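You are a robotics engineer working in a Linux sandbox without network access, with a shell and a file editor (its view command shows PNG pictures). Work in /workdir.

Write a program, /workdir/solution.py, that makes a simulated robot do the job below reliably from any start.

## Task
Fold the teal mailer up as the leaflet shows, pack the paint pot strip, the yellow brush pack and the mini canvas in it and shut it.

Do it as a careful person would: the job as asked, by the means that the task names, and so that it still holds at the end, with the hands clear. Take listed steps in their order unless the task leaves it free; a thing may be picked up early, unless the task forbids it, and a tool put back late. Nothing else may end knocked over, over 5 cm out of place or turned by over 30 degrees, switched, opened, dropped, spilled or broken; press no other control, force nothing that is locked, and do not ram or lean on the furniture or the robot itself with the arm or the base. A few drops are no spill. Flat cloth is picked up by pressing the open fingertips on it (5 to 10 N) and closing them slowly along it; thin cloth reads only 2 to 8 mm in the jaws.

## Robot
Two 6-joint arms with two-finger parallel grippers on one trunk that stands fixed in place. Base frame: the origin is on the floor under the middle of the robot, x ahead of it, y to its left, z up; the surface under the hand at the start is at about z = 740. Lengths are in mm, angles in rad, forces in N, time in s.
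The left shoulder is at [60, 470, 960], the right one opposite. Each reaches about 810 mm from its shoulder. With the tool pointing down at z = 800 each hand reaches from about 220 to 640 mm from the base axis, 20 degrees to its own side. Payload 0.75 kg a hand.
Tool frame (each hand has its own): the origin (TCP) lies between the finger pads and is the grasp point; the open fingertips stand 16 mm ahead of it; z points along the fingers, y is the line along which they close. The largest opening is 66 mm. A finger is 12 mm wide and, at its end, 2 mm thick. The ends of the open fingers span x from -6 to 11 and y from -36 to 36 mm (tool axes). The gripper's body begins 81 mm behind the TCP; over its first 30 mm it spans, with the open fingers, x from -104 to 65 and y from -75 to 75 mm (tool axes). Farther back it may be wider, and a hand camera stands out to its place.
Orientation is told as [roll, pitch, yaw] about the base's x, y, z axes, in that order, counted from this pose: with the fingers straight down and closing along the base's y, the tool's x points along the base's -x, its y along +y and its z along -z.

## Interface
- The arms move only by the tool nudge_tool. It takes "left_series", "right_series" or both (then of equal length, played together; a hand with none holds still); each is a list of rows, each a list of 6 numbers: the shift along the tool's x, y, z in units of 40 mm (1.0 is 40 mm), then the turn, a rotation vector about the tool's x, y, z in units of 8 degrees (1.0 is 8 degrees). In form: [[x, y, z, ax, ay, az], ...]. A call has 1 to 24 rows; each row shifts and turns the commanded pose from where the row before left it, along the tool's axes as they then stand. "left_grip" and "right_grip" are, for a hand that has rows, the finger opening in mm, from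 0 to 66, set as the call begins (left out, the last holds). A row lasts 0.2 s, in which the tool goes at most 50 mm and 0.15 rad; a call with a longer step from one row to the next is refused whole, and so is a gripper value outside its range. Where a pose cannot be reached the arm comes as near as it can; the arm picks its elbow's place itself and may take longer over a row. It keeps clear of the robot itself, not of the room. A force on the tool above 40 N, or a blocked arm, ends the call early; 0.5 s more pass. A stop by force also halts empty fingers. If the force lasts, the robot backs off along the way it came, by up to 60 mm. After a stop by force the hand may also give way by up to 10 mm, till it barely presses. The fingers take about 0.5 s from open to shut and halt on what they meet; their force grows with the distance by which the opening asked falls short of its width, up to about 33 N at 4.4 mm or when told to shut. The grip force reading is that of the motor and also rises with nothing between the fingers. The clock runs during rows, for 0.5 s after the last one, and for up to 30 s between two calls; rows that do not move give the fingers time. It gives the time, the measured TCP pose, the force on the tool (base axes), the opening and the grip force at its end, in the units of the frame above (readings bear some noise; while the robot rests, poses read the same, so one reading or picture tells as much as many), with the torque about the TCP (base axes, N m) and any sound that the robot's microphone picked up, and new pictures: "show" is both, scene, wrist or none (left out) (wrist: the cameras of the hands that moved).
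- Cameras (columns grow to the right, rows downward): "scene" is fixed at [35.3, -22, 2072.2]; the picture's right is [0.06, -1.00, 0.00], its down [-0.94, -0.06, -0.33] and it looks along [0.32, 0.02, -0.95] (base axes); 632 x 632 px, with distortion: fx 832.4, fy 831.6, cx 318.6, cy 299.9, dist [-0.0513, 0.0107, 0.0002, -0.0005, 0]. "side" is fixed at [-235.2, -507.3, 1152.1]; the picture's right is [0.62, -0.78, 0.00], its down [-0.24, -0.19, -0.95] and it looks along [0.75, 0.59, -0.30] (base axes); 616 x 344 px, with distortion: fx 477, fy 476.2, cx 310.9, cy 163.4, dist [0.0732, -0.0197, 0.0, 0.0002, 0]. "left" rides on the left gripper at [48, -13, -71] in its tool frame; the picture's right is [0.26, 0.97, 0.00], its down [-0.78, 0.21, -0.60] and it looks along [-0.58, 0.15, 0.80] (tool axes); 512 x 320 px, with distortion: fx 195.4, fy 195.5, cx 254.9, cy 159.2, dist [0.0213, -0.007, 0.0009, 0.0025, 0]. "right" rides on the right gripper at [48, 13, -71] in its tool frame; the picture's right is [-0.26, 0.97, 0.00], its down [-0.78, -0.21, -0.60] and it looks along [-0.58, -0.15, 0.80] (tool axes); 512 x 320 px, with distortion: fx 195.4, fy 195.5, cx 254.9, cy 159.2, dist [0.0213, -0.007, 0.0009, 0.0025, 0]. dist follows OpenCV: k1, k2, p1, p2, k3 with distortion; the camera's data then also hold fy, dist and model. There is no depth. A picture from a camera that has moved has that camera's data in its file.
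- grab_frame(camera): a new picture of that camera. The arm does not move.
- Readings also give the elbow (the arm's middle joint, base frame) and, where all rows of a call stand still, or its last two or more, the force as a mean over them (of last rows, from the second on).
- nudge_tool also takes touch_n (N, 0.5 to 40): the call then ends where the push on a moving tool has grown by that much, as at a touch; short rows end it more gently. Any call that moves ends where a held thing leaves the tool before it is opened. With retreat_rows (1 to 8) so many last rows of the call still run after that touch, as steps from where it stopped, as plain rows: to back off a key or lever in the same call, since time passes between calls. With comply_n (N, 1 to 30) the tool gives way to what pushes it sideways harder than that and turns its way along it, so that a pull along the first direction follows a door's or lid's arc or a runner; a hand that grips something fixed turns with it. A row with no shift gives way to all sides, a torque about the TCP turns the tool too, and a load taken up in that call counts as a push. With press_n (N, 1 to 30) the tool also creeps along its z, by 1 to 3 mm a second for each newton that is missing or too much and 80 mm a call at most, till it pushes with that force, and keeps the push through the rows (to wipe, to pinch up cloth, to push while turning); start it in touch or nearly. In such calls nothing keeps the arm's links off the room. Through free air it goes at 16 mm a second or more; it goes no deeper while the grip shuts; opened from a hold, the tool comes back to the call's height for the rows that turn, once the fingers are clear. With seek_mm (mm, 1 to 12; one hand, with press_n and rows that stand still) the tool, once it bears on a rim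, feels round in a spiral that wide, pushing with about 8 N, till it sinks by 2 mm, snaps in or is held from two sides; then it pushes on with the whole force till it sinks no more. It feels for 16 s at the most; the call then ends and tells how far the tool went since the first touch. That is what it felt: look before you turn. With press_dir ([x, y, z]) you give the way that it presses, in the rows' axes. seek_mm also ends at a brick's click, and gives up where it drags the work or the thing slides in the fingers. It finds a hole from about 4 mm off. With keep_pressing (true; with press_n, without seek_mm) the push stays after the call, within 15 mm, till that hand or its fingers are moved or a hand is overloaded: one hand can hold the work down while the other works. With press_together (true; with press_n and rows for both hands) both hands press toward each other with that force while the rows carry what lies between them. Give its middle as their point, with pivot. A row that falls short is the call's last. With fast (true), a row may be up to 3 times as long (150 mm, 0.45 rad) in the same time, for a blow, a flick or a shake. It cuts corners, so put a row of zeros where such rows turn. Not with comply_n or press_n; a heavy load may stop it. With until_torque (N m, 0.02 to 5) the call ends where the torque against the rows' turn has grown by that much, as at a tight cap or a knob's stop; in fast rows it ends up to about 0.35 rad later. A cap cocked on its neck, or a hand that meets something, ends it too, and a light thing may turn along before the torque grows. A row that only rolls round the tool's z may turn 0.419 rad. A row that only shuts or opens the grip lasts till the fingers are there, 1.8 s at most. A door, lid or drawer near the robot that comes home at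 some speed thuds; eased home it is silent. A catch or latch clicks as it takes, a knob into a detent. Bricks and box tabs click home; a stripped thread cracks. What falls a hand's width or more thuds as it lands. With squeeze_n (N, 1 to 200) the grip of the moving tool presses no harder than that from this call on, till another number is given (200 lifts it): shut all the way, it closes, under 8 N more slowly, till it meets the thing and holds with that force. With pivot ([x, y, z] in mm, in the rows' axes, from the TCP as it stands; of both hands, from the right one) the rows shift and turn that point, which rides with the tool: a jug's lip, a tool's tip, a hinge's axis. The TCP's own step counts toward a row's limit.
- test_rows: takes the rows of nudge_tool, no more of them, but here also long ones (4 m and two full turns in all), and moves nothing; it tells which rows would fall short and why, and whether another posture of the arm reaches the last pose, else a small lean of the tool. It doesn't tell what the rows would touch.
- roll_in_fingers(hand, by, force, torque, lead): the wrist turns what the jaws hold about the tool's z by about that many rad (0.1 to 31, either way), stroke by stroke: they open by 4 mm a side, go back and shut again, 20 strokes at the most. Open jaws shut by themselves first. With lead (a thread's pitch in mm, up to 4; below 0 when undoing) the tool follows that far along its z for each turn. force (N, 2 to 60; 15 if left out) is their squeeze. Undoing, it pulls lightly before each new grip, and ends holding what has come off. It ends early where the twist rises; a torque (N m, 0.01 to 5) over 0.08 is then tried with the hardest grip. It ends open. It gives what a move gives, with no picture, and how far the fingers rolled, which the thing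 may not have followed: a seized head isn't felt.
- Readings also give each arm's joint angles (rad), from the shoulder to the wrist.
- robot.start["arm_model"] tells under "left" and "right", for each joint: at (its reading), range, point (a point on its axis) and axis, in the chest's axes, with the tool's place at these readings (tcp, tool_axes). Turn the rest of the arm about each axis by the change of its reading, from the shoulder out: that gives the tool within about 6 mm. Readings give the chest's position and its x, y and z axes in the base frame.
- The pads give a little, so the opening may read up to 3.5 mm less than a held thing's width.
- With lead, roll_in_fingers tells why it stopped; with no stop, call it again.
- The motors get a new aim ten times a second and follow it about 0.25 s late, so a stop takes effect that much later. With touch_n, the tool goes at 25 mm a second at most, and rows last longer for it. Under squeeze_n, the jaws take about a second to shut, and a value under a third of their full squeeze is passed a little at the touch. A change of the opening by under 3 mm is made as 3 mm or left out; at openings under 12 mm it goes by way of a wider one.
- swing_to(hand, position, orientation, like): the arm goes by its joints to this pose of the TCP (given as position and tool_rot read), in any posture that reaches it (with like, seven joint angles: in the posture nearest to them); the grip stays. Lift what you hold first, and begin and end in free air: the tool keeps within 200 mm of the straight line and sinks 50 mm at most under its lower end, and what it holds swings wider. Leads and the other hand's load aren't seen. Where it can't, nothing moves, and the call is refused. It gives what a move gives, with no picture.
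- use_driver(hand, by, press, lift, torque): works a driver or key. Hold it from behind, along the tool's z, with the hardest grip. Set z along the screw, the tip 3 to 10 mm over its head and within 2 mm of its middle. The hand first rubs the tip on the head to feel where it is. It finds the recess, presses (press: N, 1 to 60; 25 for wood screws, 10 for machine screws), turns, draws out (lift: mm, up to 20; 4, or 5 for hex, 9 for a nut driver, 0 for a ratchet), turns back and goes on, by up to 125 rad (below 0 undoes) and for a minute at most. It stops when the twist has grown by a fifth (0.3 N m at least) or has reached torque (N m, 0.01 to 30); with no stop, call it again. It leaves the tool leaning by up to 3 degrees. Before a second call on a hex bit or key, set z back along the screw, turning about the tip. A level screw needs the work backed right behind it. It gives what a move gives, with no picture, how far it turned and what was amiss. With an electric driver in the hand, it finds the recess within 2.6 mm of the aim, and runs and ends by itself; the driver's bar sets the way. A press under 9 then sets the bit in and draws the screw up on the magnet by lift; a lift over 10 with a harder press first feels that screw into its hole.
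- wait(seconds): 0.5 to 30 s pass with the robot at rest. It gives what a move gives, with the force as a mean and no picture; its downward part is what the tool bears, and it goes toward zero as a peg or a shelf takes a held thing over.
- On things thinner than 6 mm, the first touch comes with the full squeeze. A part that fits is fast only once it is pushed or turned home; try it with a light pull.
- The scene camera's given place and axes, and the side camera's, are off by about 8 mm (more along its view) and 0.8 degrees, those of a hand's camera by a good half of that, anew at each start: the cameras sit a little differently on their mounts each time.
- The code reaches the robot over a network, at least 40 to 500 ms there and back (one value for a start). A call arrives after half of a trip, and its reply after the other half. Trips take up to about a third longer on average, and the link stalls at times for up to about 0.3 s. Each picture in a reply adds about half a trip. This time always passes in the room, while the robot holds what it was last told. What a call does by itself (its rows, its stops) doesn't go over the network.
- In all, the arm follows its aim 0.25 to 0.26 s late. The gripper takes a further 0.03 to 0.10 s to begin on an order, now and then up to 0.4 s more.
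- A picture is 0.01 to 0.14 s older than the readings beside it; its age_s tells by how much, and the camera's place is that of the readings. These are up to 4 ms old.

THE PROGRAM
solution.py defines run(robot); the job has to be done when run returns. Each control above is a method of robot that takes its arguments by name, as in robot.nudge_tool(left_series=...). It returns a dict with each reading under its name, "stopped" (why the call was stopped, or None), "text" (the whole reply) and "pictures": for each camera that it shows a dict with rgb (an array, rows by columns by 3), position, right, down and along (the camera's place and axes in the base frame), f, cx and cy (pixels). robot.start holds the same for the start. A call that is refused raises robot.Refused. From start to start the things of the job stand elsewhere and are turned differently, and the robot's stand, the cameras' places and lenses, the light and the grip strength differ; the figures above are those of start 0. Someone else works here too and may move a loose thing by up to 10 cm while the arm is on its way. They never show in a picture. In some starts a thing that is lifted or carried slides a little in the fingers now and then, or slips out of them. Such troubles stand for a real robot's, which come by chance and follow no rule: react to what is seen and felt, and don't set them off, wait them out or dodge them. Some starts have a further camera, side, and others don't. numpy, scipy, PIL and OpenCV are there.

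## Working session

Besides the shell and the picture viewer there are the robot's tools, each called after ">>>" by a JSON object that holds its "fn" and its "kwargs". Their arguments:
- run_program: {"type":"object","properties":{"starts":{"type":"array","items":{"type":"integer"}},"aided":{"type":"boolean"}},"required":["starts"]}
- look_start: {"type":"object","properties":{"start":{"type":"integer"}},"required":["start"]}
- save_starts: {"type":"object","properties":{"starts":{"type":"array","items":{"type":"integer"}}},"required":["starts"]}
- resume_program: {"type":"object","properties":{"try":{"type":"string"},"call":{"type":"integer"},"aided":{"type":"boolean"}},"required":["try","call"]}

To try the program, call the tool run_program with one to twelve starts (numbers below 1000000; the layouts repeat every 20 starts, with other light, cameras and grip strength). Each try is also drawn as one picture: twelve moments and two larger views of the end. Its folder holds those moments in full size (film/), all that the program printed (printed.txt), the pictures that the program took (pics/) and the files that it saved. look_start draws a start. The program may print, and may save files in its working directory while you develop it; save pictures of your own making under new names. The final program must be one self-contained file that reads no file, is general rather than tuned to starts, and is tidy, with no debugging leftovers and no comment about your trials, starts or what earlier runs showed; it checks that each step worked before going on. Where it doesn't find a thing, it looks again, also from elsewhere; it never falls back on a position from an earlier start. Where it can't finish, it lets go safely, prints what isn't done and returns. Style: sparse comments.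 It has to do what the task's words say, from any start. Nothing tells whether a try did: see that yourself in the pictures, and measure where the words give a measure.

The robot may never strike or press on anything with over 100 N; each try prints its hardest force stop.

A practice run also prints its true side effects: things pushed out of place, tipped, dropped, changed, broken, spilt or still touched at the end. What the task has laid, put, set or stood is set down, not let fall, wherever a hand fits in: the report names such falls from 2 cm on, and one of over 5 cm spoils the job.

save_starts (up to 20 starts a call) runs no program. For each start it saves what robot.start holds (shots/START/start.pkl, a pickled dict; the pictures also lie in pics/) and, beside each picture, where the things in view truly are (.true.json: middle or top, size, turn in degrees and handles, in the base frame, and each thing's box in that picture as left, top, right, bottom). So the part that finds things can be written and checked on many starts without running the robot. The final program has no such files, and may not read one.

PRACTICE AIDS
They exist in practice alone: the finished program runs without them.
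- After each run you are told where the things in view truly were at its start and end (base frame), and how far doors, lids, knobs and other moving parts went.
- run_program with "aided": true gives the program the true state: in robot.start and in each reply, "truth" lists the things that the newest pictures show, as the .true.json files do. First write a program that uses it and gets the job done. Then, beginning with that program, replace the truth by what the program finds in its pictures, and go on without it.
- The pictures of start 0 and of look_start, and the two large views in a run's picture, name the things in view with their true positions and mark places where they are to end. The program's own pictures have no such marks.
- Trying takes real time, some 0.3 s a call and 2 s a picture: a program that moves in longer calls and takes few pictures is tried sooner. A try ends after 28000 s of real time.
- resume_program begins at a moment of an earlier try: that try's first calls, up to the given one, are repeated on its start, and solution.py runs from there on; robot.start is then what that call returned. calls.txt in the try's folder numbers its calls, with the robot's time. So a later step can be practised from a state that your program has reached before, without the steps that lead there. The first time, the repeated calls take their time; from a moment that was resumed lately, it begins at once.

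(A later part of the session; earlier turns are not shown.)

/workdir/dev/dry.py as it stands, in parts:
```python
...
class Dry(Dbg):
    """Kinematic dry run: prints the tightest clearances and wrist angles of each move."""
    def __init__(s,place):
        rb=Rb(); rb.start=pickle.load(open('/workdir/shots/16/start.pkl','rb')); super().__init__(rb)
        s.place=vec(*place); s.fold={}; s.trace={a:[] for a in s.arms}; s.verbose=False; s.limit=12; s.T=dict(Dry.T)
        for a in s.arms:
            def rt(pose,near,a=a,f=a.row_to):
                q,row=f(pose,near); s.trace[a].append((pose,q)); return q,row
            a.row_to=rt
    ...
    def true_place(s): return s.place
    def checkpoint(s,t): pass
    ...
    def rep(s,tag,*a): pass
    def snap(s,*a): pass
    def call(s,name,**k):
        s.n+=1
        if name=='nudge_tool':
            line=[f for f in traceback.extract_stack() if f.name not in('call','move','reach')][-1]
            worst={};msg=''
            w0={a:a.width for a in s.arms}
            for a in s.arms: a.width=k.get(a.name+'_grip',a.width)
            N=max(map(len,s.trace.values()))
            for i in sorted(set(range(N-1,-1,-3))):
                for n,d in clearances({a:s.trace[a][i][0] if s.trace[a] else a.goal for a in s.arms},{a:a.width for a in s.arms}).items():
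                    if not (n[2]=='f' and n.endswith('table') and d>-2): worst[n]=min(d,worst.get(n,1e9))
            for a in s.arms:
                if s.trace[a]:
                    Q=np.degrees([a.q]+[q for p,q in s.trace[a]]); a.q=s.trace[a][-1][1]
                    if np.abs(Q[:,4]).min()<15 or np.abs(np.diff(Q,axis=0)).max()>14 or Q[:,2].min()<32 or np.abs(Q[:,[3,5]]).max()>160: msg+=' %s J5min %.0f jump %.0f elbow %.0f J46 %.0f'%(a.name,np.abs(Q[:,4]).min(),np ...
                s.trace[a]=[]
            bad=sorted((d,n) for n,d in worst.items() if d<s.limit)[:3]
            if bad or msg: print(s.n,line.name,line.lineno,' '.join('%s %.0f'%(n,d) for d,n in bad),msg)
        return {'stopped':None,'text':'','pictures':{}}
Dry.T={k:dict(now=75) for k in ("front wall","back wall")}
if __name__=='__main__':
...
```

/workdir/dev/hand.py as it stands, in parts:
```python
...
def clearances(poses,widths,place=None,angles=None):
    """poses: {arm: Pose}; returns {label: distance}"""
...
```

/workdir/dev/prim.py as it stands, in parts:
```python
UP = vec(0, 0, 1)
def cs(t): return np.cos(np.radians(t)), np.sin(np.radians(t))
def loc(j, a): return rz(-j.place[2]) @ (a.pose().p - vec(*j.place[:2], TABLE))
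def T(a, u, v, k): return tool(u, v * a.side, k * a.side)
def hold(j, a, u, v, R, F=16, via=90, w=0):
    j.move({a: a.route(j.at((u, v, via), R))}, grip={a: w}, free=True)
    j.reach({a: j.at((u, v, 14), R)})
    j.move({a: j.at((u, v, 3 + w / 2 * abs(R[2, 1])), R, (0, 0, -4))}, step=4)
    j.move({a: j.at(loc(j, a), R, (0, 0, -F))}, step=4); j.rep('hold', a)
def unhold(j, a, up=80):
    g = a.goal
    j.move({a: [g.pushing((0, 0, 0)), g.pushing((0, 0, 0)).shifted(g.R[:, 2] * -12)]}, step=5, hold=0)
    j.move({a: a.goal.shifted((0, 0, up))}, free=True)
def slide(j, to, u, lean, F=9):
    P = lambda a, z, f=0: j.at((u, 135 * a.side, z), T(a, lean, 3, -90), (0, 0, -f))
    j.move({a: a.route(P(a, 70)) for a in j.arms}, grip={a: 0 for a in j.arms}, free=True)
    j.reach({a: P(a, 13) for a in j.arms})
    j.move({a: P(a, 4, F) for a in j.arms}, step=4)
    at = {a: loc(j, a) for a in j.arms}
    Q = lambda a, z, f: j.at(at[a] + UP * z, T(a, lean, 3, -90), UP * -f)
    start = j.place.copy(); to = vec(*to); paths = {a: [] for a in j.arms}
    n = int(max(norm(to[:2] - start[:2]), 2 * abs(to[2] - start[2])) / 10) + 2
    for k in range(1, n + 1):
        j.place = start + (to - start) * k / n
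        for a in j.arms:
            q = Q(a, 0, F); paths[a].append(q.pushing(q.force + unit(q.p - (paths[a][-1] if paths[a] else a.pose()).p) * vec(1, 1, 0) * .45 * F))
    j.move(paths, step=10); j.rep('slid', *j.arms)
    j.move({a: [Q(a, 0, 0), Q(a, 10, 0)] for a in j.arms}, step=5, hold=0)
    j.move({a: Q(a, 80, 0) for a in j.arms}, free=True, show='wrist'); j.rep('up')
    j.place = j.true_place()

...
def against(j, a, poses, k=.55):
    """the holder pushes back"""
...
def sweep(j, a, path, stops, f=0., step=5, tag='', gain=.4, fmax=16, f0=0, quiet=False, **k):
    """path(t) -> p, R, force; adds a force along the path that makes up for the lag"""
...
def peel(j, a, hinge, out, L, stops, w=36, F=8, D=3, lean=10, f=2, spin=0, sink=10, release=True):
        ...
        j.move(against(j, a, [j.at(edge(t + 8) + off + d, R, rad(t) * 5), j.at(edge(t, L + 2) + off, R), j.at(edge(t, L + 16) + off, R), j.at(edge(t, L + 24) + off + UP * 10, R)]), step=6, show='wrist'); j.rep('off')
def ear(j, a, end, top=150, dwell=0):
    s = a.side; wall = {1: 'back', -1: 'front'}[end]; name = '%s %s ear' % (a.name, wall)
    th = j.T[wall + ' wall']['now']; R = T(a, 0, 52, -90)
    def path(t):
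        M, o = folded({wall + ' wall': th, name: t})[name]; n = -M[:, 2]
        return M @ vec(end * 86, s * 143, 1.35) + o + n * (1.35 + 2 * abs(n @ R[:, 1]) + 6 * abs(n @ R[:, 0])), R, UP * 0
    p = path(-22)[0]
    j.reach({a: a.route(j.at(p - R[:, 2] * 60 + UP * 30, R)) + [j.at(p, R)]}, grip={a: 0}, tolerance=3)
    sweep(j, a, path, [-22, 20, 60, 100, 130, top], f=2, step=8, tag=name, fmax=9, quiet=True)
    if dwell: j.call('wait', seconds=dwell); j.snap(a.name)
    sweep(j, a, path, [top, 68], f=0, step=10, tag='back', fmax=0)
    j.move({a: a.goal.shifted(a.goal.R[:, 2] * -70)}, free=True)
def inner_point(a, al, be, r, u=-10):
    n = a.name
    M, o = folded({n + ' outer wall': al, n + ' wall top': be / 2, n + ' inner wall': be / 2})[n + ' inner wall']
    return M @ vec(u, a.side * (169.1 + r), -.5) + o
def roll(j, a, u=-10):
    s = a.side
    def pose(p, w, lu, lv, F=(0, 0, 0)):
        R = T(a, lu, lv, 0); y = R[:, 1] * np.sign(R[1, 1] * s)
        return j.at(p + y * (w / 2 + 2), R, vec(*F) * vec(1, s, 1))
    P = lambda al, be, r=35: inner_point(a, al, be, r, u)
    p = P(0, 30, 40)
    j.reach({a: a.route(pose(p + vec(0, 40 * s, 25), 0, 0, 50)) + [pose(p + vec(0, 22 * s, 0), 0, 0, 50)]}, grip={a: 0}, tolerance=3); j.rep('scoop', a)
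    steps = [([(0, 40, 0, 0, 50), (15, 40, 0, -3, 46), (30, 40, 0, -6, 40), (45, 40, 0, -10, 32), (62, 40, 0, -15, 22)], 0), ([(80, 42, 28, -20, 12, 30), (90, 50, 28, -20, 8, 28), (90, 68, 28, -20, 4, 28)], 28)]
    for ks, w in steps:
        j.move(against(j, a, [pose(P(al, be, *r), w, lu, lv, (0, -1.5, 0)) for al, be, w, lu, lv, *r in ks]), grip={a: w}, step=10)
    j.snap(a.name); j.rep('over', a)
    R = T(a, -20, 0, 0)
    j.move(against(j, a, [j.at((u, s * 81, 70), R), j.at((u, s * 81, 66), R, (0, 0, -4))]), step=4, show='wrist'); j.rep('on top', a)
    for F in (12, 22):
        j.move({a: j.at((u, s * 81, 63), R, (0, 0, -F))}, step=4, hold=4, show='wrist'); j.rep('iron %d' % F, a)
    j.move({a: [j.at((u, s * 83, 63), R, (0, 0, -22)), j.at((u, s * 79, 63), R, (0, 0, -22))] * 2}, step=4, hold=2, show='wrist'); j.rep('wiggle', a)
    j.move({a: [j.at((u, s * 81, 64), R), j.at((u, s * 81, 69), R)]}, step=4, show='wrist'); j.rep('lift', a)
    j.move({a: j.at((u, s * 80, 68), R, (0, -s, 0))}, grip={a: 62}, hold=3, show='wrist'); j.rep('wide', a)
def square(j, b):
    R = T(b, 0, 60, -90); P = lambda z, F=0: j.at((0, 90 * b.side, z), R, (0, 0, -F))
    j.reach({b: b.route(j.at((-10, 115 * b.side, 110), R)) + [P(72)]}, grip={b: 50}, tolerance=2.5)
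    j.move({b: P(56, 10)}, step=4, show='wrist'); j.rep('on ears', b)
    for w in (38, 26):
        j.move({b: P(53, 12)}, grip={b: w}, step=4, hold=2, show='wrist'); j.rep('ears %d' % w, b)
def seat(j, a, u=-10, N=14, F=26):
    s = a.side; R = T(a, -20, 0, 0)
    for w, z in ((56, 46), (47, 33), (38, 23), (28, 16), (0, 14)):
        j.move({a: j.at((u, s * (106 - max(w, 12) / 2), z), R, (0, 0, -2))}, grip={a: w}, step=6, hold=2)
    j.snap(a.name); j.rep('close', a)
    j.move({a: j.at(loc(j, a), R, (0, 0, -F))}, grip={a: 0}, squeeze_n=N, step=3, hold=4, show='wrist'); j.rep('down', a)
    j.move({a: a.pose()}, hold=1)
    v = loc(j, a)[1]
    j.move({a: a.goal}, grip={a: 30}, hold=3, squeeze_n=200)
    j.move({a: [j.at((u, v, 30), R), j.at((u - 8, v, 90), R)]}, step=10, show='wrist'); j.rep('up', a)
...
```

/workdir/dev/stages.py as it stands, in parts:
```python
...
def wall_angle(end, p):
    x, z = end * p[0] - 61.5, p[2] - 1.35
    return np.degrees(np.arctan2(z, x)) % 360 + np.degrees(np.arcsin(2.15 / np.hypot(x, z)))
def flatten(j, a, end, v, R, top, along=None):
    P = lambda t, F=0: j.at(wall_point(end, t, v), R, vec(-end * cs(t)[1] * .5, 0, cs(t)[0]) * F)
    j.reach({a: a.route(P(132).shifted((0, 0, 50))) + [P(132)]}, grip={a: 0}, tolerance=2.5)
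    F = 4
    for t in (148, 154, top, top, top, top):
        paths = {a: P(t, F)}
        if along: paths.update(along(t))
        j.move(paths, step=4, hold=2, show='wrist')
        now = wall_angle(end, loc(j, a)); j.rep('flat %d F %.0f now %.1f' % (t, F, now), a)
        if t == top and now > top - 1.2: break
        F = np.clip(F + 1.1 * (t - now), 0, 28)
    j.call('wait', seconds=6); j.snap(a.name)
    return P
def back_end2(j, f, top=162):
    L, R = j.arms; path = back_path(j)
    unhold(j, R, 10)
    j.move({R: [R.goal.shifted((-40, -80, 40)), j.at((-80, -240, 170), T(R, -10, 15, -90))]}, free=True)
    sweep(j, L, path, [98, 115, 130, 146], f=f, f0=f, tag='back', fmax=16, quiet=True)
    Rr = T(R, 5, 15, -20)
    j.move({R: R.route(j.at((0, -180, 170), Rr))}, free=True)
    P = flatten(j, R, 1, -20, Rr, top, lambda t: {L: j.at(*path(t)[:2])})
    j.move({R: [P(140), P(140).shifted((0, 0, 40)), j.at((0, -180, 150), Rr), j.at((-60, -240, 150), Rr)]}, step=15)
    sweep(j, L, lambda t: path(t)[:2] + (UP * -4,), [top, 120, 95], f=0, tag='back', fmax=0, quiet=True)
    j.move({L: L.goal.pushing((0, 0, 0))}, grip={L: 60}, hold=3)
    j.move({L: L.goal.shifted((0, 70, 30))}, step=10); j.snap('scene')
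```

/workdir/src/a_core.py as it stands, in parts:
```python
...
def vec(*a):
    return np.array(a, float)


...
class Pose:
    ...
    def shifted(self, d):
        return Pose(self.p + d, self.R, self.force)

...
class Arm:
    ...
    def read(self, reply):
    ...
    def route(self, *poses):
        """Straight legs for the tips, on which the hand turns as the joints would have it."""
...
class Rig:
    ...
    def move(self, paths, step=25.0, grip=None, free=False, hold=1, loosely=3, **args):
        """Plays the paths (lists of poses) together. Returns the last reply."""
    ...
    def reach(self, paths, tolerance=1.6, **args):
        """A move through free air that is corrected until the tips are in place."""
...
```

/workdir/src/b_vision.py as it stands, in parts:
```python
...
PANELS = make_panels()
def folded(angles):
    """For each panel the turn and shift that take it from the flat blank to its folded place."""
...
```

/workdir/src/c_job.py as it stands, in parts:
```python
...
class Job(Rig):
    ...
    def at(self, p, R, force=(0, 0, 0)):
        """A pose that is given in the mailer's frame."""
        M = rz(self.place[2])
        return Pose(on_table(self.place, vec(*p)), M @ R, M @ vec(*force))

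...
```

```bash
cd /workdir && python3 - <<'EOF'
s=open('dev/prim.py').read()
a=s.index('def ear('); b=s.index('def inner_point')
s=s[:a]+'''def ear(j, a, end, top=150, dwell=0, th=90):
    s = a.side; wall = {1: 'back', -1: 'front'}[end]; name = '%s %s ear' % (a.name, wall)
    R = T(a, 0, 52, -90)
    def path(t):
        M, o = folded({wall + ' wall': th, name: max(t, 0)})[name]; n = -M[:, 2]
        return M @ vec(end * 86, s * 143, 1.35) + o + n * (1.35 + 2 * abs(n @ R[:, 1]) + 6 * abs(n @ R[:, 0])) + vec(-1.0 * end, .3 * s, 0) * min(t, 0), R, UP * 0
    p = path(-58)[0]
    j.reach({a: a.route(j.at(p - R[:, 2] * 60 + UP * 30, R)) + [j.at(p, R)]}, grip={a: 0}, tolerance=3)
    sweep(j, a, path, [-58, 10, 60, 100, 130, top], f=2, step=8, tag=name, fmax=9, quiet=True)
    if dwell: j.call('wait', seconds=dwell); j.snap(a.name)
    sweep(j, a, path, [top, 68], f=0, step=10, tag='back', fmax=0)
    j.move({a: a.goal.shifted(a.goal.R[:, 2] * -70)}, free=True)
'''+s[b:]
a=s.index('def roll('); b=s.index('def square')
s=s[:a]+'''def roll(j, a, u=-10):
    s = a.side
    def pose(p, w, lu, lv, F=(0, 0, 0)):
        R = T(a, lu, lv, 0); y = R[:, 1] * np.sign(R[1, 1] * s)
        return j.at(p + y * (w / 2 + 2), R, vec(*F) * vec(1, s, 1))
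    P = lambda al, be, r=35: inner_point(a, al, be, r, u)
    p = P(0, 30, 40)
    j.reach({a: a.route(pose(p + vec(0, 40 * s, 25), 0, 0, 50)) + [pose(p + vec(0, 22 * s, 0), 0, 0, 50)]}, grip={a: 0}, tolerance=3); j.rep('scoop', a)
    steps = [([(0, 40, 0, 0, 50), (15, 40, 0, -3, 46), (30, 40, 0, -6, 40), (45, 40, 0, -10, 32), (62, 40, 0, -15, 22)], 0), ([(80, 42, 30, -20, 12)], 30), ([(90, 50, 60, -20, 5), (92, 70, 64, -20, 0, 39), (92, 90, 64, -20, 0, 42)], 64)]
    for ks, w in steps:
        j.move(against(j, a, [pose(P(al, be, *r), w, lu, lv, (0, -1.5, 0)) for al, be, w, lu, lv, *r in ks]), grip={a: w}, step=10, show='wrist'); j.rep('roll', a)
'''+s[b:]
s=s.replace("step=6, hold=2)\n    j.snap(a.name); j.rep('close', a)","step=6, hold=2, show='wrist'); j.rep('close', a)")
open('dev/prim.py','w').write(s)
EOF
cat >> dev/stages.py <<'EOF'
def front2(j, top=162):
    L, R = j.arms
    j.move({L: L.route(j.at((-100, 60, 130), T(L, -5, 5, -90))), R: R.route(j.at((-10, -170, 100), T(R, 0, 25, 0)))}, free=True)
    hold(j, R, 12, -126, T(R, -8, 28, 0), 19, via=50)
    peel(j, L, (-61.5, -82, 1.35), (-1, 0), 58.5, [0, 10, 25, 42, 60], spin=-90, f=3, F=16)
    V = -66
    def path(t):
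        Rr = T(L, np.interp(t, [95, 140], [-13, -28]), 20, -90); off = Rr[:, 1] * np.sign(Rr[0, 1]) * 18
        rad = vec(-cs(t)[0], 0, cs(t)[1]); nrm = vec(cs(t)[1], 0, cs(t)[0])
        p = vec(-61.5, V, 1.35) + off - 2.15 * nrm
        p = p + (rad * 58.5 + vec(.26, 0, -.97) * 13 if t < 75 else rad * 46)
        return p, Rr, -rad * np.interp(t, [15, 28, 60, 90, 130], [0, 7, 6, 3, 0])
    p, Rr = path(25)[:2]
    j.reach({L: [j.at(p + vec(-14, 0, 12), Rr), j.at(p + vec(-8, 0, 0), Rr)]}, step=10)
    sweep(j, L, path, [25, 40, 57, 75, 95, 115, 140], f=4, tag='front', quiet=True)
    F = 12
    for t in (150, 156, top, top, top, top):
        p, Rr, _ = path(t)
        j.move(against(j, L, [j.at(p, Rr, vec(cs(t)[1] * .5, 0, cs(t)[0]) * F)]), step=4, hold=2, show='wrist')
        now = wall_angle(-1, loc(j, L) - Rr[:, 1] * np.sign(Rr[0, 1]) * 18); j.rep('flat %d F %.0f now %.1f' % (t, F, now), L)
        if t == top and now > top - 1.5: break
        F = np.clip(F + 1.1 * (t - now), 0, 28)
    j.call('wait', seconds=6); j.snap('left')
    sweep(j, L, lambda t: path(t)[:2] + (UP * 0,), [top, 82], f=0, tag='front', fmax=0, quiet=True)
    j.move({L: [L.goal.shifted((-10, 0, 5)), L.goal.shifted((-15, 20, 70))]}, step=10)
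    unhold(j, R); j.snap('scene')
def ears2(j):
    L, R = j.arms
    for a, b in ((R, L), (L, R)):
        j.move({a: a.route(j.at((-60, 240 * a.side, 150), T(a, 0, 30, -90))), b: b.route(j.at((-15, 130 * b.side, 130), T(b, -25, 15, 0)))}, free=True)
        hold(j, b, -12, 50 * b.side, T(b, -25, 15, 0), 19)
        ear(j, a, -1, 146, 4)
        ear(j, a, 1, 146, 4)
        if a is R: unhold(j, b, 110); j.snap('scene'); j.place = j.true_place()
EOF
cat > dev/x26.py <<'EOF'
def experiment(j):
    L, R = j.arms
    j.mute = ('left lid wing', 'right lid wing', 'tuck flap', 'right wall top', 'left wall top', 'lid', 'left outer wall')
    j.move({L: L.route(L.goal.shifted((-40, 40, 40)), j.at((-25, 200, 130), T(L, 0, 3, -90)))}, free=True)
    slide(j, (412, 15, 0), -25, 0)
    front2(j)
    j.place = j.true_place()
    j.checkpoint('front')
    ears2(j)
    j.snap('scene'); j.place = j.true_place()
    j.checkpoint('ears')
EOF
dev/mk x26 && python3 dev/dry.py "[(327,-3,0)]"; dev/mk x26 runs/044_start16/state_back.txt
```

```text
18 sweep 735 L.rail/R.rail 11 
19 sweep 735 L.rail/R.rail 8 
21 peel 756 L.rail/R.rail 11 
68 ear 764   left J5min 44 jump 8 elbow 124 J46 162
69 sweep 735   left J5min 45 jump 2 elbow 125 J46 162
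done (327, -3, 0) 85
```

```bash
cd /workdir && sed -i 's/hold(j, R, 12, -126, T(R, -8, 28, 0), 19, via=50)/hold(j, R, 20, -128, T(R, 0, 29, 0), 19, via=50)/' dev/stages.py && dev/mk x26 && python3 dev/dry.py "[(327,-3,0)]"; dev/mk x26 runs/044_start16/state_back.txt
```

```text
68 ear 764   left J5min 44 jump 8 elbow 124 J46 162
69 sweep 735   left J5min 45 jump 2 elbow 125 J46 162
done (327, -3, 0) 85
```

>>> {"fn": "resume_program", "kwargs": {"try": "044_start16", "call": 119, "aided": true}}

```text
start 16: the program ran to its end; ended at 454 s after 94 calls; force stops 2, the hardest at 57 N; side effects: none; picture: runs/045_start16/film.png
truly, at the start (base frame, mm): teal mailer middle [350.0, -20.0, 741.0], turned -93.0 degrees; paint pot strip middle [442.0, 382.0, 749.0], turned 10.0 degrees; teal mailer inside top [354.0, -20.0, 743.0], turned -93.0 degrees; yellow brush pack middle [593.0, -249.0, 748.0], turned 50.0 degrees; mini canvas middle [454.0, -358.0, 748.0], turned 92.0 degrees; teal mailer left wall top middle [360.0, 146.0, 741.0], turned to 0.0 degrees (shut 90.0, open 0.0); teal mailer left inner wall middle [362.0, 178.0, 741.0], turned to 0.0 degrees (shut 90.0, open 0.0); teal mailer left outer wall middle [358.0, 113.0, 741.0], turned to 0.0 degrees (shut 90.0, open 0.0); teal mailer left back ear middle [447.0, 102.0, 741.0], turned to 0.0 degrees (shut 90.0, open 0.0); teal mailer left front ear middle [268.0, 112.0, 741.0], turned to -0.0 degrees (shut 90.0, open 0.0); teal mailer left lid wing middle [538.0, 83.0, 741.0], turned to 0.0 degrees (shut 90.0, open 0.0); teal mailer back wall middle [441.0, -25.0, 741.0], turned to -0.0 degrees (shut 90.0, open 0.0); teal mailer right wall top middle [341.0, -185.0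, 741.0], turned to 0.0 degrees (shut 90.0, open 0.0); teal mailer right inner wall middle [339.0, -218.0, 741.0], turned to 0.0 degrees (shut 90.0, open 0.0); teal mailer right outer wall middle [343.0, -153.0, 741.0], turned to 0.0 degrees (shut 90.0, open 0.0); teal mailer right back ear middle [433.0, -152.0, 741.0], turned to 0.0 degrees (shut 90.0, open 0.0)
truly, at the end (base frame, mm): teal mailer middle [326.0, 56.0, 741.0], turned -102.0 degrees; paint pot strip middle [442.0, 382.0, 749.0], turned 10.0 degrees; teal mailer inside top [330.0, 55.0, 743.0], turned -102.0 degrees; yellow brush pack middle [593.0, -249.0, 748.0], turned 50.0 degrees; mini canvas middle [454.0, -358.0, 748.0], turned 92.0 degrees; teal mailer right outer wall middle [299.0, -74.0, 742.0], turned to 0.0 degrees (shut 90.0, open 0.0); teal mailer right front ear middle [212.0, -50.0, 742.0], turned to 0.4 degrees (shut 90.0, open 0.0); teal mailer right wall top middle [292.0, -106.0, 742.0], turned to 0.4 degrees (shut 90.0, open 0.0); teal mailer right back ear middle [364.0, -82.0, 770.0], turned to -8.9 degrees (shut 90.0, open 0.0); teal mailer front wall middle [238.0, 75.0, 742.0], turned to 0.4 degrees (shut 90.0, open 0.0); teal mailer right inner wall middle [285.0, -138.0, 742.0], turned to 0.0 degrees (shut 90.0, open 0.0); teal mailer back wall middle [386.0, 43.0, 771.0], turned to 90.8 degrees (shut 90.0, open 0.0); teal mailer right lid wing middle [362.0, -68.0, 862.0], turned to -1.0 degrees (shut 90.0, open 0.0); teal mailer lid middle [386.0, 43.0, 860.0], turned to -0.8 degrees (shut 90.0, open 0.0); teal mailer left lid wing middle [411.0, 154.0, 862.0], turned to -4.8 degrees (shut 90.0, open 0.0); teal mailer left inner wall middle [367.0, 250.0, 742.0],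 turned to -0.0 degrees (shut 90.0, open 0.0)
truly, parts that move: teal mailer left wall top turns from 90 (shut) to 0 (open) degrees: 0 at the start, -0.1 to 0 on the way, -0 at the end; teal mailer left inner wall turns from 90 (shut) to 0 (open) degrees: 0 at the start, 0 to 0 on the way, -0 at the end; teal mailer left outer wall turns from 90 (shut) to 0 (open) degrees: 0 at the start, 0 to 1.4 on the way, 0.1 at the end; teal mailer left back ear turns from 90 (shut) to 0 (open) degrees: 0 at the start, -78.5 to 0.1 on the way, -38.1 at the end; teal mailer left front ear turns from 90 (shut) to 0 (open) degrees: -0 at the start, -0 to 1.3 on the way, 1 at the end; teal mailer left lid wing turns from 90 (shut) to 0 (open) degrees: 0 at the start, -27.7 to 7.5 on the way, -4.8 at the end; teal mailer back wall turns from 90 (shut) to 0 (open) degrees: -0 at the start, -0 to 162.3 on the way, 90.8 at the end; teal mailer right wall top turns from 90 (shut) to 0 (open) degrees: 0 at the start, 0 to 0.4 on the way, 0.4 at the end
.   2.1  0. ] t0 z1 bw=81 lfe=1 rbe=-35
157 front 140 f 2.1 lag 12.4 L [ -7.4 -68.8  62.1] e[ 4.3 -4.3 21.2] F[ 1 -1  2] w36 | box [-4.   2.1  0. ] t0 z1 bw=81 rbe=-35
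158 flat 150 F 12 now 148.3 L [ -2.5 -59.7  38.8] e[4.3 4.8 4.3] F[0 0 2] w36 | box [-4.   2.1  0. ] t0 z1 bw=81 rbe=-35
159 flat 156 F 14 now 157.4 L [ -2.6 -56.7  29.9] e[ 1.9  7.8 -0.4] F[-1  4  2] w36 | box [-4.   2.1  0. ] t0 z1 bw=81 lbe=-38 rbe=-35
160 flat 162 F 12 now 161.9 L [ -1.7 -57.8  26.2] e[0.8 6.7 0.3] F[-2  5  2] w36 | box [-4.   2.1  0. ] t0 z1 bw=81 lbe=-38 rbe=-35
162 snap box [-4.   2.1  0. ] t0 z1 bw=81 lbe=-38 rbe=-35
163 front 82 f 0.0 lag -7.5 L [-50.  -73.   77.6] e[ 2.5 -7.7 27.1] F[ 3 -6 -1] w36 | box [-4.   2.1  0. ] t0 z1 bw=81 lfe=1 rbe=-35
167 snap box [-4.   2.1  1. ] t0 z0 bw=82 rbe=-35
167 checkpoint front
175 hold L [-17.2  57.6   7.8] e[-4.1  9.9 -5.7] F[ 2 -1  4] w0 | box [0. 0. 0.] t0 z0 bw=82 lbe=-38 lfe=1
184 right front ear 146 f 3.5 lag -4.5 R [-42.3 -70.9  49.1] e[-9.1 -3.7 23.2] F[ 3  2 -3] w0 | box [-1.  0.  0.] t0 z0 bw=82 lbe=-38 lfe=1 rbe=-35
186 snap box [-1.  0.  0.] t0 z0 bw=82 lbe=-38 lfe=1 rbe=-35
187 back 68 f 0.0 lag 7.1 R [ -24.7 -128.8   50.3] e[-1.  -7.6 24.5] F[ 3  2 -4] w0 | box [-1.  0.  0.] t0 z0 bw=82 lbe=-38 lfe=1 rbe=-35
197 right back ear 146 f 2.7 lag 1.7 R [ 31.8 -68.2  48.7] e[-1.5 -1.  22.9] F[-4 -3  2] w0 | box [-18.3  48.7 -13. ] t0 z0 bw=91 lbe=-38 lfe=1 rbe=-9
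199 snap box [-18.3  49.7 -13. ] t0 z0 bw=91 lbe=-38 lfe=1 rbe=-9
200 back 68 f 0.0 lag 3.1 R [  20.3 -126.7   45.6] e[-3.4 -5.4 19.7] F[ 3  2 -4] w0 | box [-19.3  49.7 -14. ] t0 z0 bw=91 lbe=-38 lfe=1 rbe=-9
204 snap box [-19.3  49.7 -14. ] t0 z0 bw=91 lbe=-38 rbe=-9
213 hold R [-22.6 -80.5  14. ] e[ -7.4 -22.6  -4.8] F[ 1  5 -2] w0 | box [0. 0. 0.] t0 z0 bw=91 rbe=-9
213   experiment(j)
    ~~~~~~~~~~^^^
  File "solution.py", line 928, in experiment
    ears2(j)
    ~~~~~^^^
  File "solution.py", line 917, in ears2
    ear(j, a, -1, 146, 4)
    ~~~^^^^^^^^^^^^^^^^^^
  File "solution.py", line 764, in ear
    j.reach({a: a.route(j.at(p - R[:, 2] * 60 + UP * 30, R)) + [j.at(p, R)]}, grip={a: 0}, tolerance=3)
    ~~~~~~~^^^^^^^^^^^^^^^^^^^^^^^^^^^^^^^^^^^^^^^^^^^^^^^^^^^^^^^^^^^^^^^^^^^^^^^^^^^^^^^^^^^^^^^^^^^^
  File "solution.py", line 290, in reach
    reply = self.move(paths, free=True, **args)
  File "solution.py", line 257, in move
    raise Failed('a pose is out of the %s arm\'s reach' % arm.name)
<run_path>.Failed: a pose is out of the left arm's reach
```

```bash
cd /workdir && head -14 runs/045_start16/lines.txt | cut -c1-260; sed -n 118,132p runs/045_start16/calls.txt | cut -c1-200; grep -n "calls\|^1[0-9][0-9]" runs/045_start16/calls.txt | head -5
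```

```text
123 STOP stopped in row 4 (right hand): the force on the tool passed its limit at 57 N (the readings are from after the stop); the commanded pose is now the measured one | 
124 STOP stopped in row 12 (right hand): the force on the tool passed its limit at 42 N (the readings are from after the stop); the commanded pose is now the measured one | 
125 slid L [  8.5 129.8  66. ] e[ 1.8  4.  -0.4] F[-4  4  1] w0 | R [  11.9 -124.6   66.7] e[ 4.  -1.5 -1.4] F[-3 -3  1] w0 | box [-75.8  -7.1   0.5] t14 z23 bw=77 lbe=-38 rbe=-22
127 up box [-59.8  -9.    1.5] t0 z1 bw=81 lbe=-34 rbe=-34
135 hold R [  19.2 -128.3    4.2] e[ 0.4 -0.9 -0.6] F[ 3  1 21] w0 | box [0. 0. 0.] t0 z0 bw=81 lfe=1 rbe=-34
142 in L [-58.8 -72.5  33.4] e[43.5  9.5 12.7] F[ 0 -1  1] w36 | box [0. 0. 0.] t0 z0 bw=81 lfe=1 rbe=-35
146 peel 60 f 0.0 lag -13.1 L [-18.  -66.3  90.3] e[11.5  6.1  6.3] F[-5 10  0] w36 | box [-4.   2.1  0. ] t0 z1 bw=81 rbe=-35
147 off box [-4.   2.1  0. ] t0 z1 bw=81 lfe=1 rbe=-35
157 front 140 f 2.1 lag 12.4 L [ -7.4 -68.8  62.1] e[ 4.3 -4.3 21.2] F[ 1 -1  2] w36 | box [-4.   2.1  0. ] t0 z1 bw=81 rbe=-35
158 flat 150 F 12 now 148.3 L [ -2.5 -59.7  38.8] e[4.3 4.8 4.3] F[0 0 2] w36 | box [-4.   2.1  0. ] t0 z1 bw=81 rbe=-35
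159 flat 156 F 14 now 157.4 L [ -2.6 -56.7  29.9] e[ 1.9  7.8 -0.4] F[-1  4  2] w36 | box [-4.   2.1  0. ] t0 z1 bw=81 lbe=-38 rbe=-35
160 flat 162 F 12 now 161.9 L [ -1.7 -57.8  26.2] e[0.8 6.7 0.3] F[-2  5  2] w36 | box [-4.   2.1  0. ] t0 z1 bw=81 lbe=-38 rbe=-35
162 snap box [-4.   2.1  0. ] t0 z1 bw=81 lbe=-38 rbe=-35
163 front 82 f 0.0 lag -7.5 L [-50.  -73.   77.6] e[ 2.5 -7.7 27.1] F[ 3 -6 -1] w36 | box [-4.   2.1  0. ] t0 z1 bw=81 lfe=1 rbe=-35
118 263.6 s nudge_tool
119 263.9 s grab_frame
120 269.6 s nudge_tool
121 273.6 s nudge_tool
122 276.9 s nudge_tool
123 278.3 s nudge_tool
124 281.4 s nudge_tool
125 285.0 s nudge_tool
126 286.6 s nudge_tool
127 288.2 s nudge_tool
128 293.0 s nudge_tool
129 294.6 s nudge_tool
130 296.0 s nudge_tool
131 297.1 s nudge_tool
132 298.3 s nudge_tool
100:100 217.7 s nudge_tool
101:101 219.6 s nudge_tool
102:102 221.4 s nudge_tool
103:103 222.8 s nudge_tool
104:104 227.0 s nudge_tool
```

View /workdir/runs/045_start16/film.png

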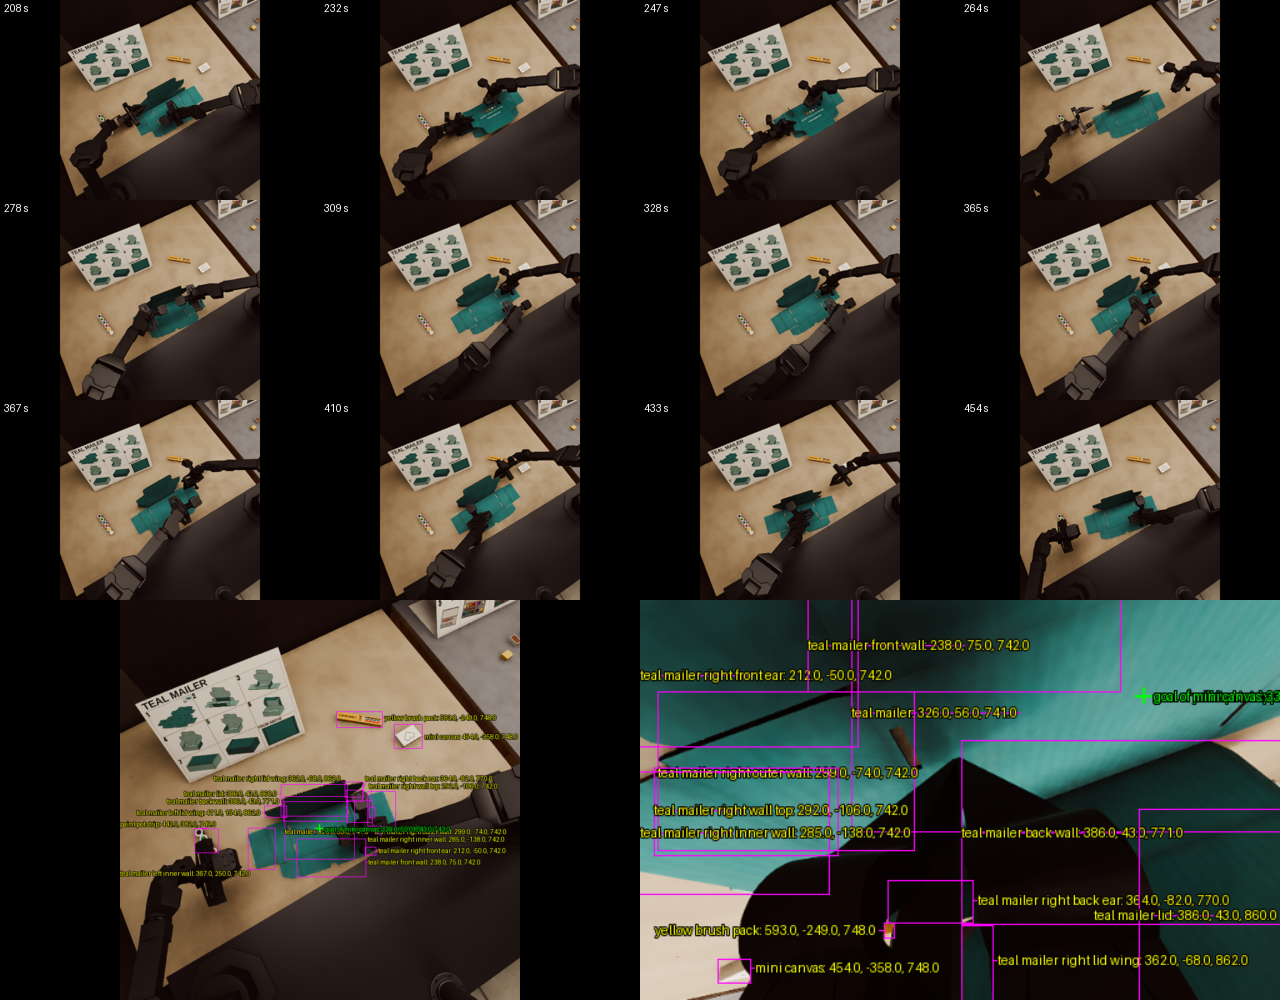

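```bash
cd /workdir && python3 - <<'EOF'
s=open('dev/prim.py').read()
s=s.replace("T(a, lean, 3, -90)","T(a, lean, 10, 0)")
open('dev/prim.py','w').write(s)
s=open('dev/x26.py').read()
s=s.replace("j.at((-25, 200, 130), T(L, 0, 3, -90))","j.at((-40, 200, 130), T(L, -20, 10, 0))").replace("slide(j, (412, 15, 0), -25, 0)","slide(j, (412, 15, 0), -28, -20)")
open('dev/x26.py','w').write(s)
s=open('dev/dry.py').read()
s=s.replace("for i in range(N-1,-1,-3))):","XX").replace("for n,d in clearances({a:s.trace[a][i][0] if s.trace[a] else a.goal for a in s.arms},{a:a.width for a in s.arms}).items():",
"for n,d in clearances({a:s.trace[a][i][0] if s.trace[a] else a.goal for a in s.arms},{a:a.width for a in s.arms},s.place,s.fold or None).items():\n                    if s.fold and n[0:2] in('L.','R.') and n.split('/')[1] in PANELS and not n.split('/')[1] in s.watch: continue")
s=s.replace("s.fold={};","s.fold=dict(Dry.fold); s.watch=('lid','left lid wing','right lid wing','tuck flap');")
s=s.replace("Dry.T={k","Dry.fold=eval(sys.argv[2]) if len(sys.argv)>2 else {}\nDry.T={k")
open('dev/dry.py','w').write(s)
EOF
dev/mk x26 && python3 dev/dry.py "[(312,5,-8)]" "{'back wall':94}"; dev/mk x26 runs/044_start16/state_back.txt
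```

```text
3 slide 699 R.cam/stand -3 R.d405/right lid wing 12 L.d405/left lid wing 12  left J5min 14 jump 7 elbow 124 J46 87
4 slide 700 R.cam/stand -5  left J5min 12 jump 2 elbow 125 J46 91
5 slide 709 R.cam/stand 5  left J5min 12 jump 2 elbow 114 J46 91
9 hold 688 R.rail/right lid wing 1 R.f+1/right lid wing 4 R.rail/lid 11 
10 hold 689 R.rail/right lid wing 2 R.f+1/right lid wing 9 R.rail/lid 10 
11 hold 690 R.rail/right lid wing 2 R.f+1/right lid wing 10 R.wrist/right lid wing 10 
12 hold 691 R.rail/right lid wing 3 R.rail/lid 11 R.wrist/right lid wing 12 
13 peel 747 R.rail/right lid wing 3 R.rail/lid 11 R.wrist/right lid wing 12 
14 peel 748 R.rail/right lid wing 3 R.rail/lid 11 R.wrist/right lid wing 12 
15 peel 749 R.rail/right lid wing 3 R.rail/lid 11 R.wrist/right lid wing 12 
16 peel 751 R.rail/right lid wing 3 R.rail/lid 11 R.wrist/right lid wing 12 
17 sweep 735 R.rail/right lid wing 3 R.rail/lid 11 R.wrist/right lid wing 12 
18 sweep 735 R.rail/right lid wing 3 R.rail/lid 11 R.wrist/right lid wing 12 
19 sweep 735 R.rail/right lid wing 3 R.rail/lid 11 R.wrist/right lid wing 12 
20 sweep 735 R.rail/right lid wing 3 R.rail/lid 11 R.wrist/right lid wing 12 
21 peel 756 R.rail/right lid wing 3 R.rail/lid 11 R.wrist/right lid wing 12 
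22 front2 899 R.rail/right lid wing 3 R.rail/lid 11 R.wrist/right lid wing 12 
23 sweep 735 R.rail/right lid wing 3 R.rail/lid 11 R.wrist/right lid wing 12 
24 sweep 735 R.rail/right lid wing 3 R.rail/lid 11 R.wrist/right lid wing 12 
25 sweep 735 R.rail/right lid wing 3 R.rail/lid 11 R.wrist/right lid wing 12 
26 sweep 735 R.rail/right lid wing 3 R.rail/lid 11 R.wrist/right lid wing 12 
27 sweep 735 R.rail/right lid wing 3 R.rail/lid 11 R.wrist/right lid wing 12 
28 sweep 735 R.rail/right lid wing 3 R.rail/lid 11 R.wrist/right lid wing 12 
29 front2 904 R.rail/right lid wing 3 R.rail/lid 11 R.wrist/right lid wing 12 
30 front2 904 R.rail/right lid wing 3 R.rail/lid 11 R.wrist/right lid wing 12 
31 front2 904 R.rail/right lid wing 3 R.rail/lid 11 R.wrist/right lid wing 12 
33 sweep 735 R.rail/right lid wing 3 R.rail/lid 11 R.wrist/right lid wing 12 
34 front2 910 R.rail/right lid wing 3 R.rail/lid 11 R.wrist/right lid wing 12 
35 unhold 694 R.rail/right lid wing 2 R.rail/lid 11 R.wrist/right lid wing 12 
36 unhold 695 R.rail/right lid wing 2 R.f+1/right lid wing 3 R.f-1/right lid wing 11 
37 ears2 915 R.f+1/right lid wing 12 
38 hold 688 L.d405/tuck flap 10 
39 hold 689 L.d405/tuck flap 6 L.d405/left lid wing 8 L.d405/lid 8 
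40 hold 690 L.d405/left lid wing 8 L.d405/lid 8 
41 hold 691 L.d405/left lid wing 8 L.d405/lid 9 
42 ear 764 L.d405/left lid wing 8 L.d405/lid 9 
43 sweep 735 L.d405/left lid wing 8 L.d405/lid 9 
44 sweep 735 L.d405/left lid wing 8 L.d405/lid 9 
45 sweep 735 L.d405/left lid wing 8 L.d405/lid 9 R.rail/right lid wing 10 
46 sweep 735 R.rail/right lid wing 2 L.d405/left lid wing 8 L.d405/lid 9 
47 sweep 735 L.d405/left lid wing 8 L.d405/lid 9 R.rail/right lid wing 10 
49 sweep 735 R.rail/right lid wing 4 L.d405/left lid wing 8 L.d405/lid 9 
50 ear 768 L.d405/left lid wing 8 L.d405/lid 9 
51 ear 764 L.d405/left lid wing 8 L.d405/lid 9 
52 sweep 735 L.d405/left lid wing 8 L.d405/lid 9 
53 sweep 735 L.d405/left lid wing 8 L.d405/lid 9 
54 sweep 735 L.d405/left lid wing 8 R.d405/right lid wing 9 L.d405/lid 9 
55 sweep 735 R.rail/right lid wing -4 R.wrist/right lid wing 1 R.f-1/right lid wing 2 
56 sweep 735 R.rail/right lid wing -10 R.d405/right lid wing -7 R.f-1/right lid wing -5 
58 sweep 735 R.rail/right lid wing -6 R.wrist/right lid wing -1 R.d405/right lid wing -1 
59 ear 768 L.d405/left lid wing 8 L.d405/lid 9 
60 unhold 694 L.d405/left lid wing 8 L.d405/lid 9 
61 unhold 695 L.d405/tuck flap 9 
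64 hold 688 R.d405/tuck flap 10 
65 hold 689 R.d405/tuck flap 7 R.d405/right lid wing 8 R.d405/lid 8 
66 hold 690 R.d405/right lid wing 8 R.d405/lid 8 
67 hold 691 R.d405/right lid wing 8 R.d405/lid 9 
68 ear 764 R.d405/right lid wing 8 R.d405/lid 9  left J5min 44 jump 8 elbow 124 J46 162
69 sweep 735 R.d405/right lid wing 8 R.d405/lid 9  left J5min 45 jump 2 elbow 125 J46 162
70 sweep 735 R.d405/right lid wing 8 R.d405/lid 9 
71 sweep 735 R.d405/right lid wing 8 R.d405/lid 9 L.rail/left lid wing 10 
72 sweep 735 L.rail/left lid wing 2 R.d405/right lid wing 8 R.d405/lid 9 
73 sweep 735 R.d405/right lid wing 8 R.d405/lid 9 L.rail/left lid wing 10 
75 sweep 735 L.rail/left lid wing 4 R.d405/right lid wing 8 R.d405/lid 9 
76 ear 768 R.d405/right lid wing 8 R.d405/lid 9 
77 ear 764 R.d405/right lid wing 8 R.d405/lid 9 
78 sweep 735 R.d405/right lid wing 8 R.d405/lid 9 
79 sweep 735 R.d405/right lid wing 8 R.d405/lid 9 
80 sweep 735 R.d405/right lid wing 8 L.d405/left lid wing 9 R.d405/lid 9 
81 sweep 735 L.rail/left lid wing -4 L.wrist/left lid wing 1 L.f+1/left lid wing 2 
82 sweep 735 L.rail/left lid wing -10 L.d405/left lid wing -7 L.f+1/left lid wing -5 
84 sweep 735 L.rail/left lid wing -6 L.wrist/left lid wing -1 L.d405/left lid wing -1 
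85 ear 768 R.d405/right lid wing 8 R.d405/lid 9 
done (312, 5, -8) 85
```

```bash
cd /workdir && python3 - <<'EOF'
s=open('dev/prim.py').read()
s=s.replace("T(a, lean, 10, 0)","T(a, lean, 3, -90)").replace("(u, 135 * a.side, z)","(u, 190 * a.side, z)")
s=s.replace("""    R = T(a, 0, 52, -90)
    def path(t):
        M, o = folded({wall + ' wall': th, name: max(t, 0)})""","""    def path(t):
        R = T(a, np.interp(t, [10, 100], [0, -16 if end > 0 else -10]), 56, -90)
        M, o = folded({wall + ' wall': th, name: max(t, 0)})""").replace("    p = path(-58)[0]\n","    p, R, _ = path(-58)\n")
open('dev/prim.py','w').write(s)
s=open('dev/stages.py').read()
s=s.replace("[top, 120, 95]","[top, 120, 86]").replace("hold(j, b, -12, 50 * b.side, T(b, -25, 15, 0), 19)","hold(j, b, -16, 50 * b.side, T(b, -26, 15, 0), 19)")
open('dev/stages.py','w').write(s)
s=open('dev/x26.py').read()
s=s.replace("j.at((-40, 200, 130), T(L, -20, 10, 0))","j.at((-15, 220, 130), T(L, 0, 3, -90))").replace("slide(j, (412, 15, 0), -28, -20)","slide(j, (412, 15, 0), -10, 0)")
open('dev/x26.py','w').write(s)
EOF
dev/mk x26 && python3 dev/dry.py "[(312,5,-8)]" "{'back wall':90}" | awk '{k=$2 $3; if(k!=p)print; p=k}'
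sed -i "s/^    j.move({L: L.route(L.goal.shifted((-40, 40, 40))/    back_end2(j, 6); j.place = j.true_place(); j.checkpoint('back')\n&/" dev/x26.py;  dev/mk x26 runs/027_start16/state_98.txt
```

```text
10 hold 688 R.wrist/right lid wing 11 
11 hold 689 R.wrist/right lid wing 11 
12 hold 690 R.wrist/right lid wing 10 
13 hold 691 R.wrist/right lid wing 12 
14 peel 747 R.wrist/right lid wing 12 
15 peel 748 R.wrist/right lid wing 12 
16 peel 749 R.wrist/right lid wing 12 
17 peel 751 R.wrist/right lid wing 12 
18 sweep 735 R.wrist/right lid wing 12 
22 peel 756 R.wrist/right lid wing 12 
23 front2 899 R.wrist/right lid wing 12 
24 sweep 735 R.wrist/right lid wing 12 
30 front2 904 R.wrist/right lid wing 12 
34 sweep 735 R.wrist/right lid wing 12 
35 front2 910 R.wrist/right lid wing 12 
36 unhold 694 R.wrist/right lid wing 12 
43 ear 764   right J5min 47 jump 10 elbow 122 J46 164
44 sweep 735   right J5min 48 jump 2 elbow 122 J46 164
69 ear 764   left J5min 49 jump 9 elbow 124 J46 167
70 sweep 735   left J5min 50 jump 2 elbow 125 J46 167
done (312, 5, -8) 86
```

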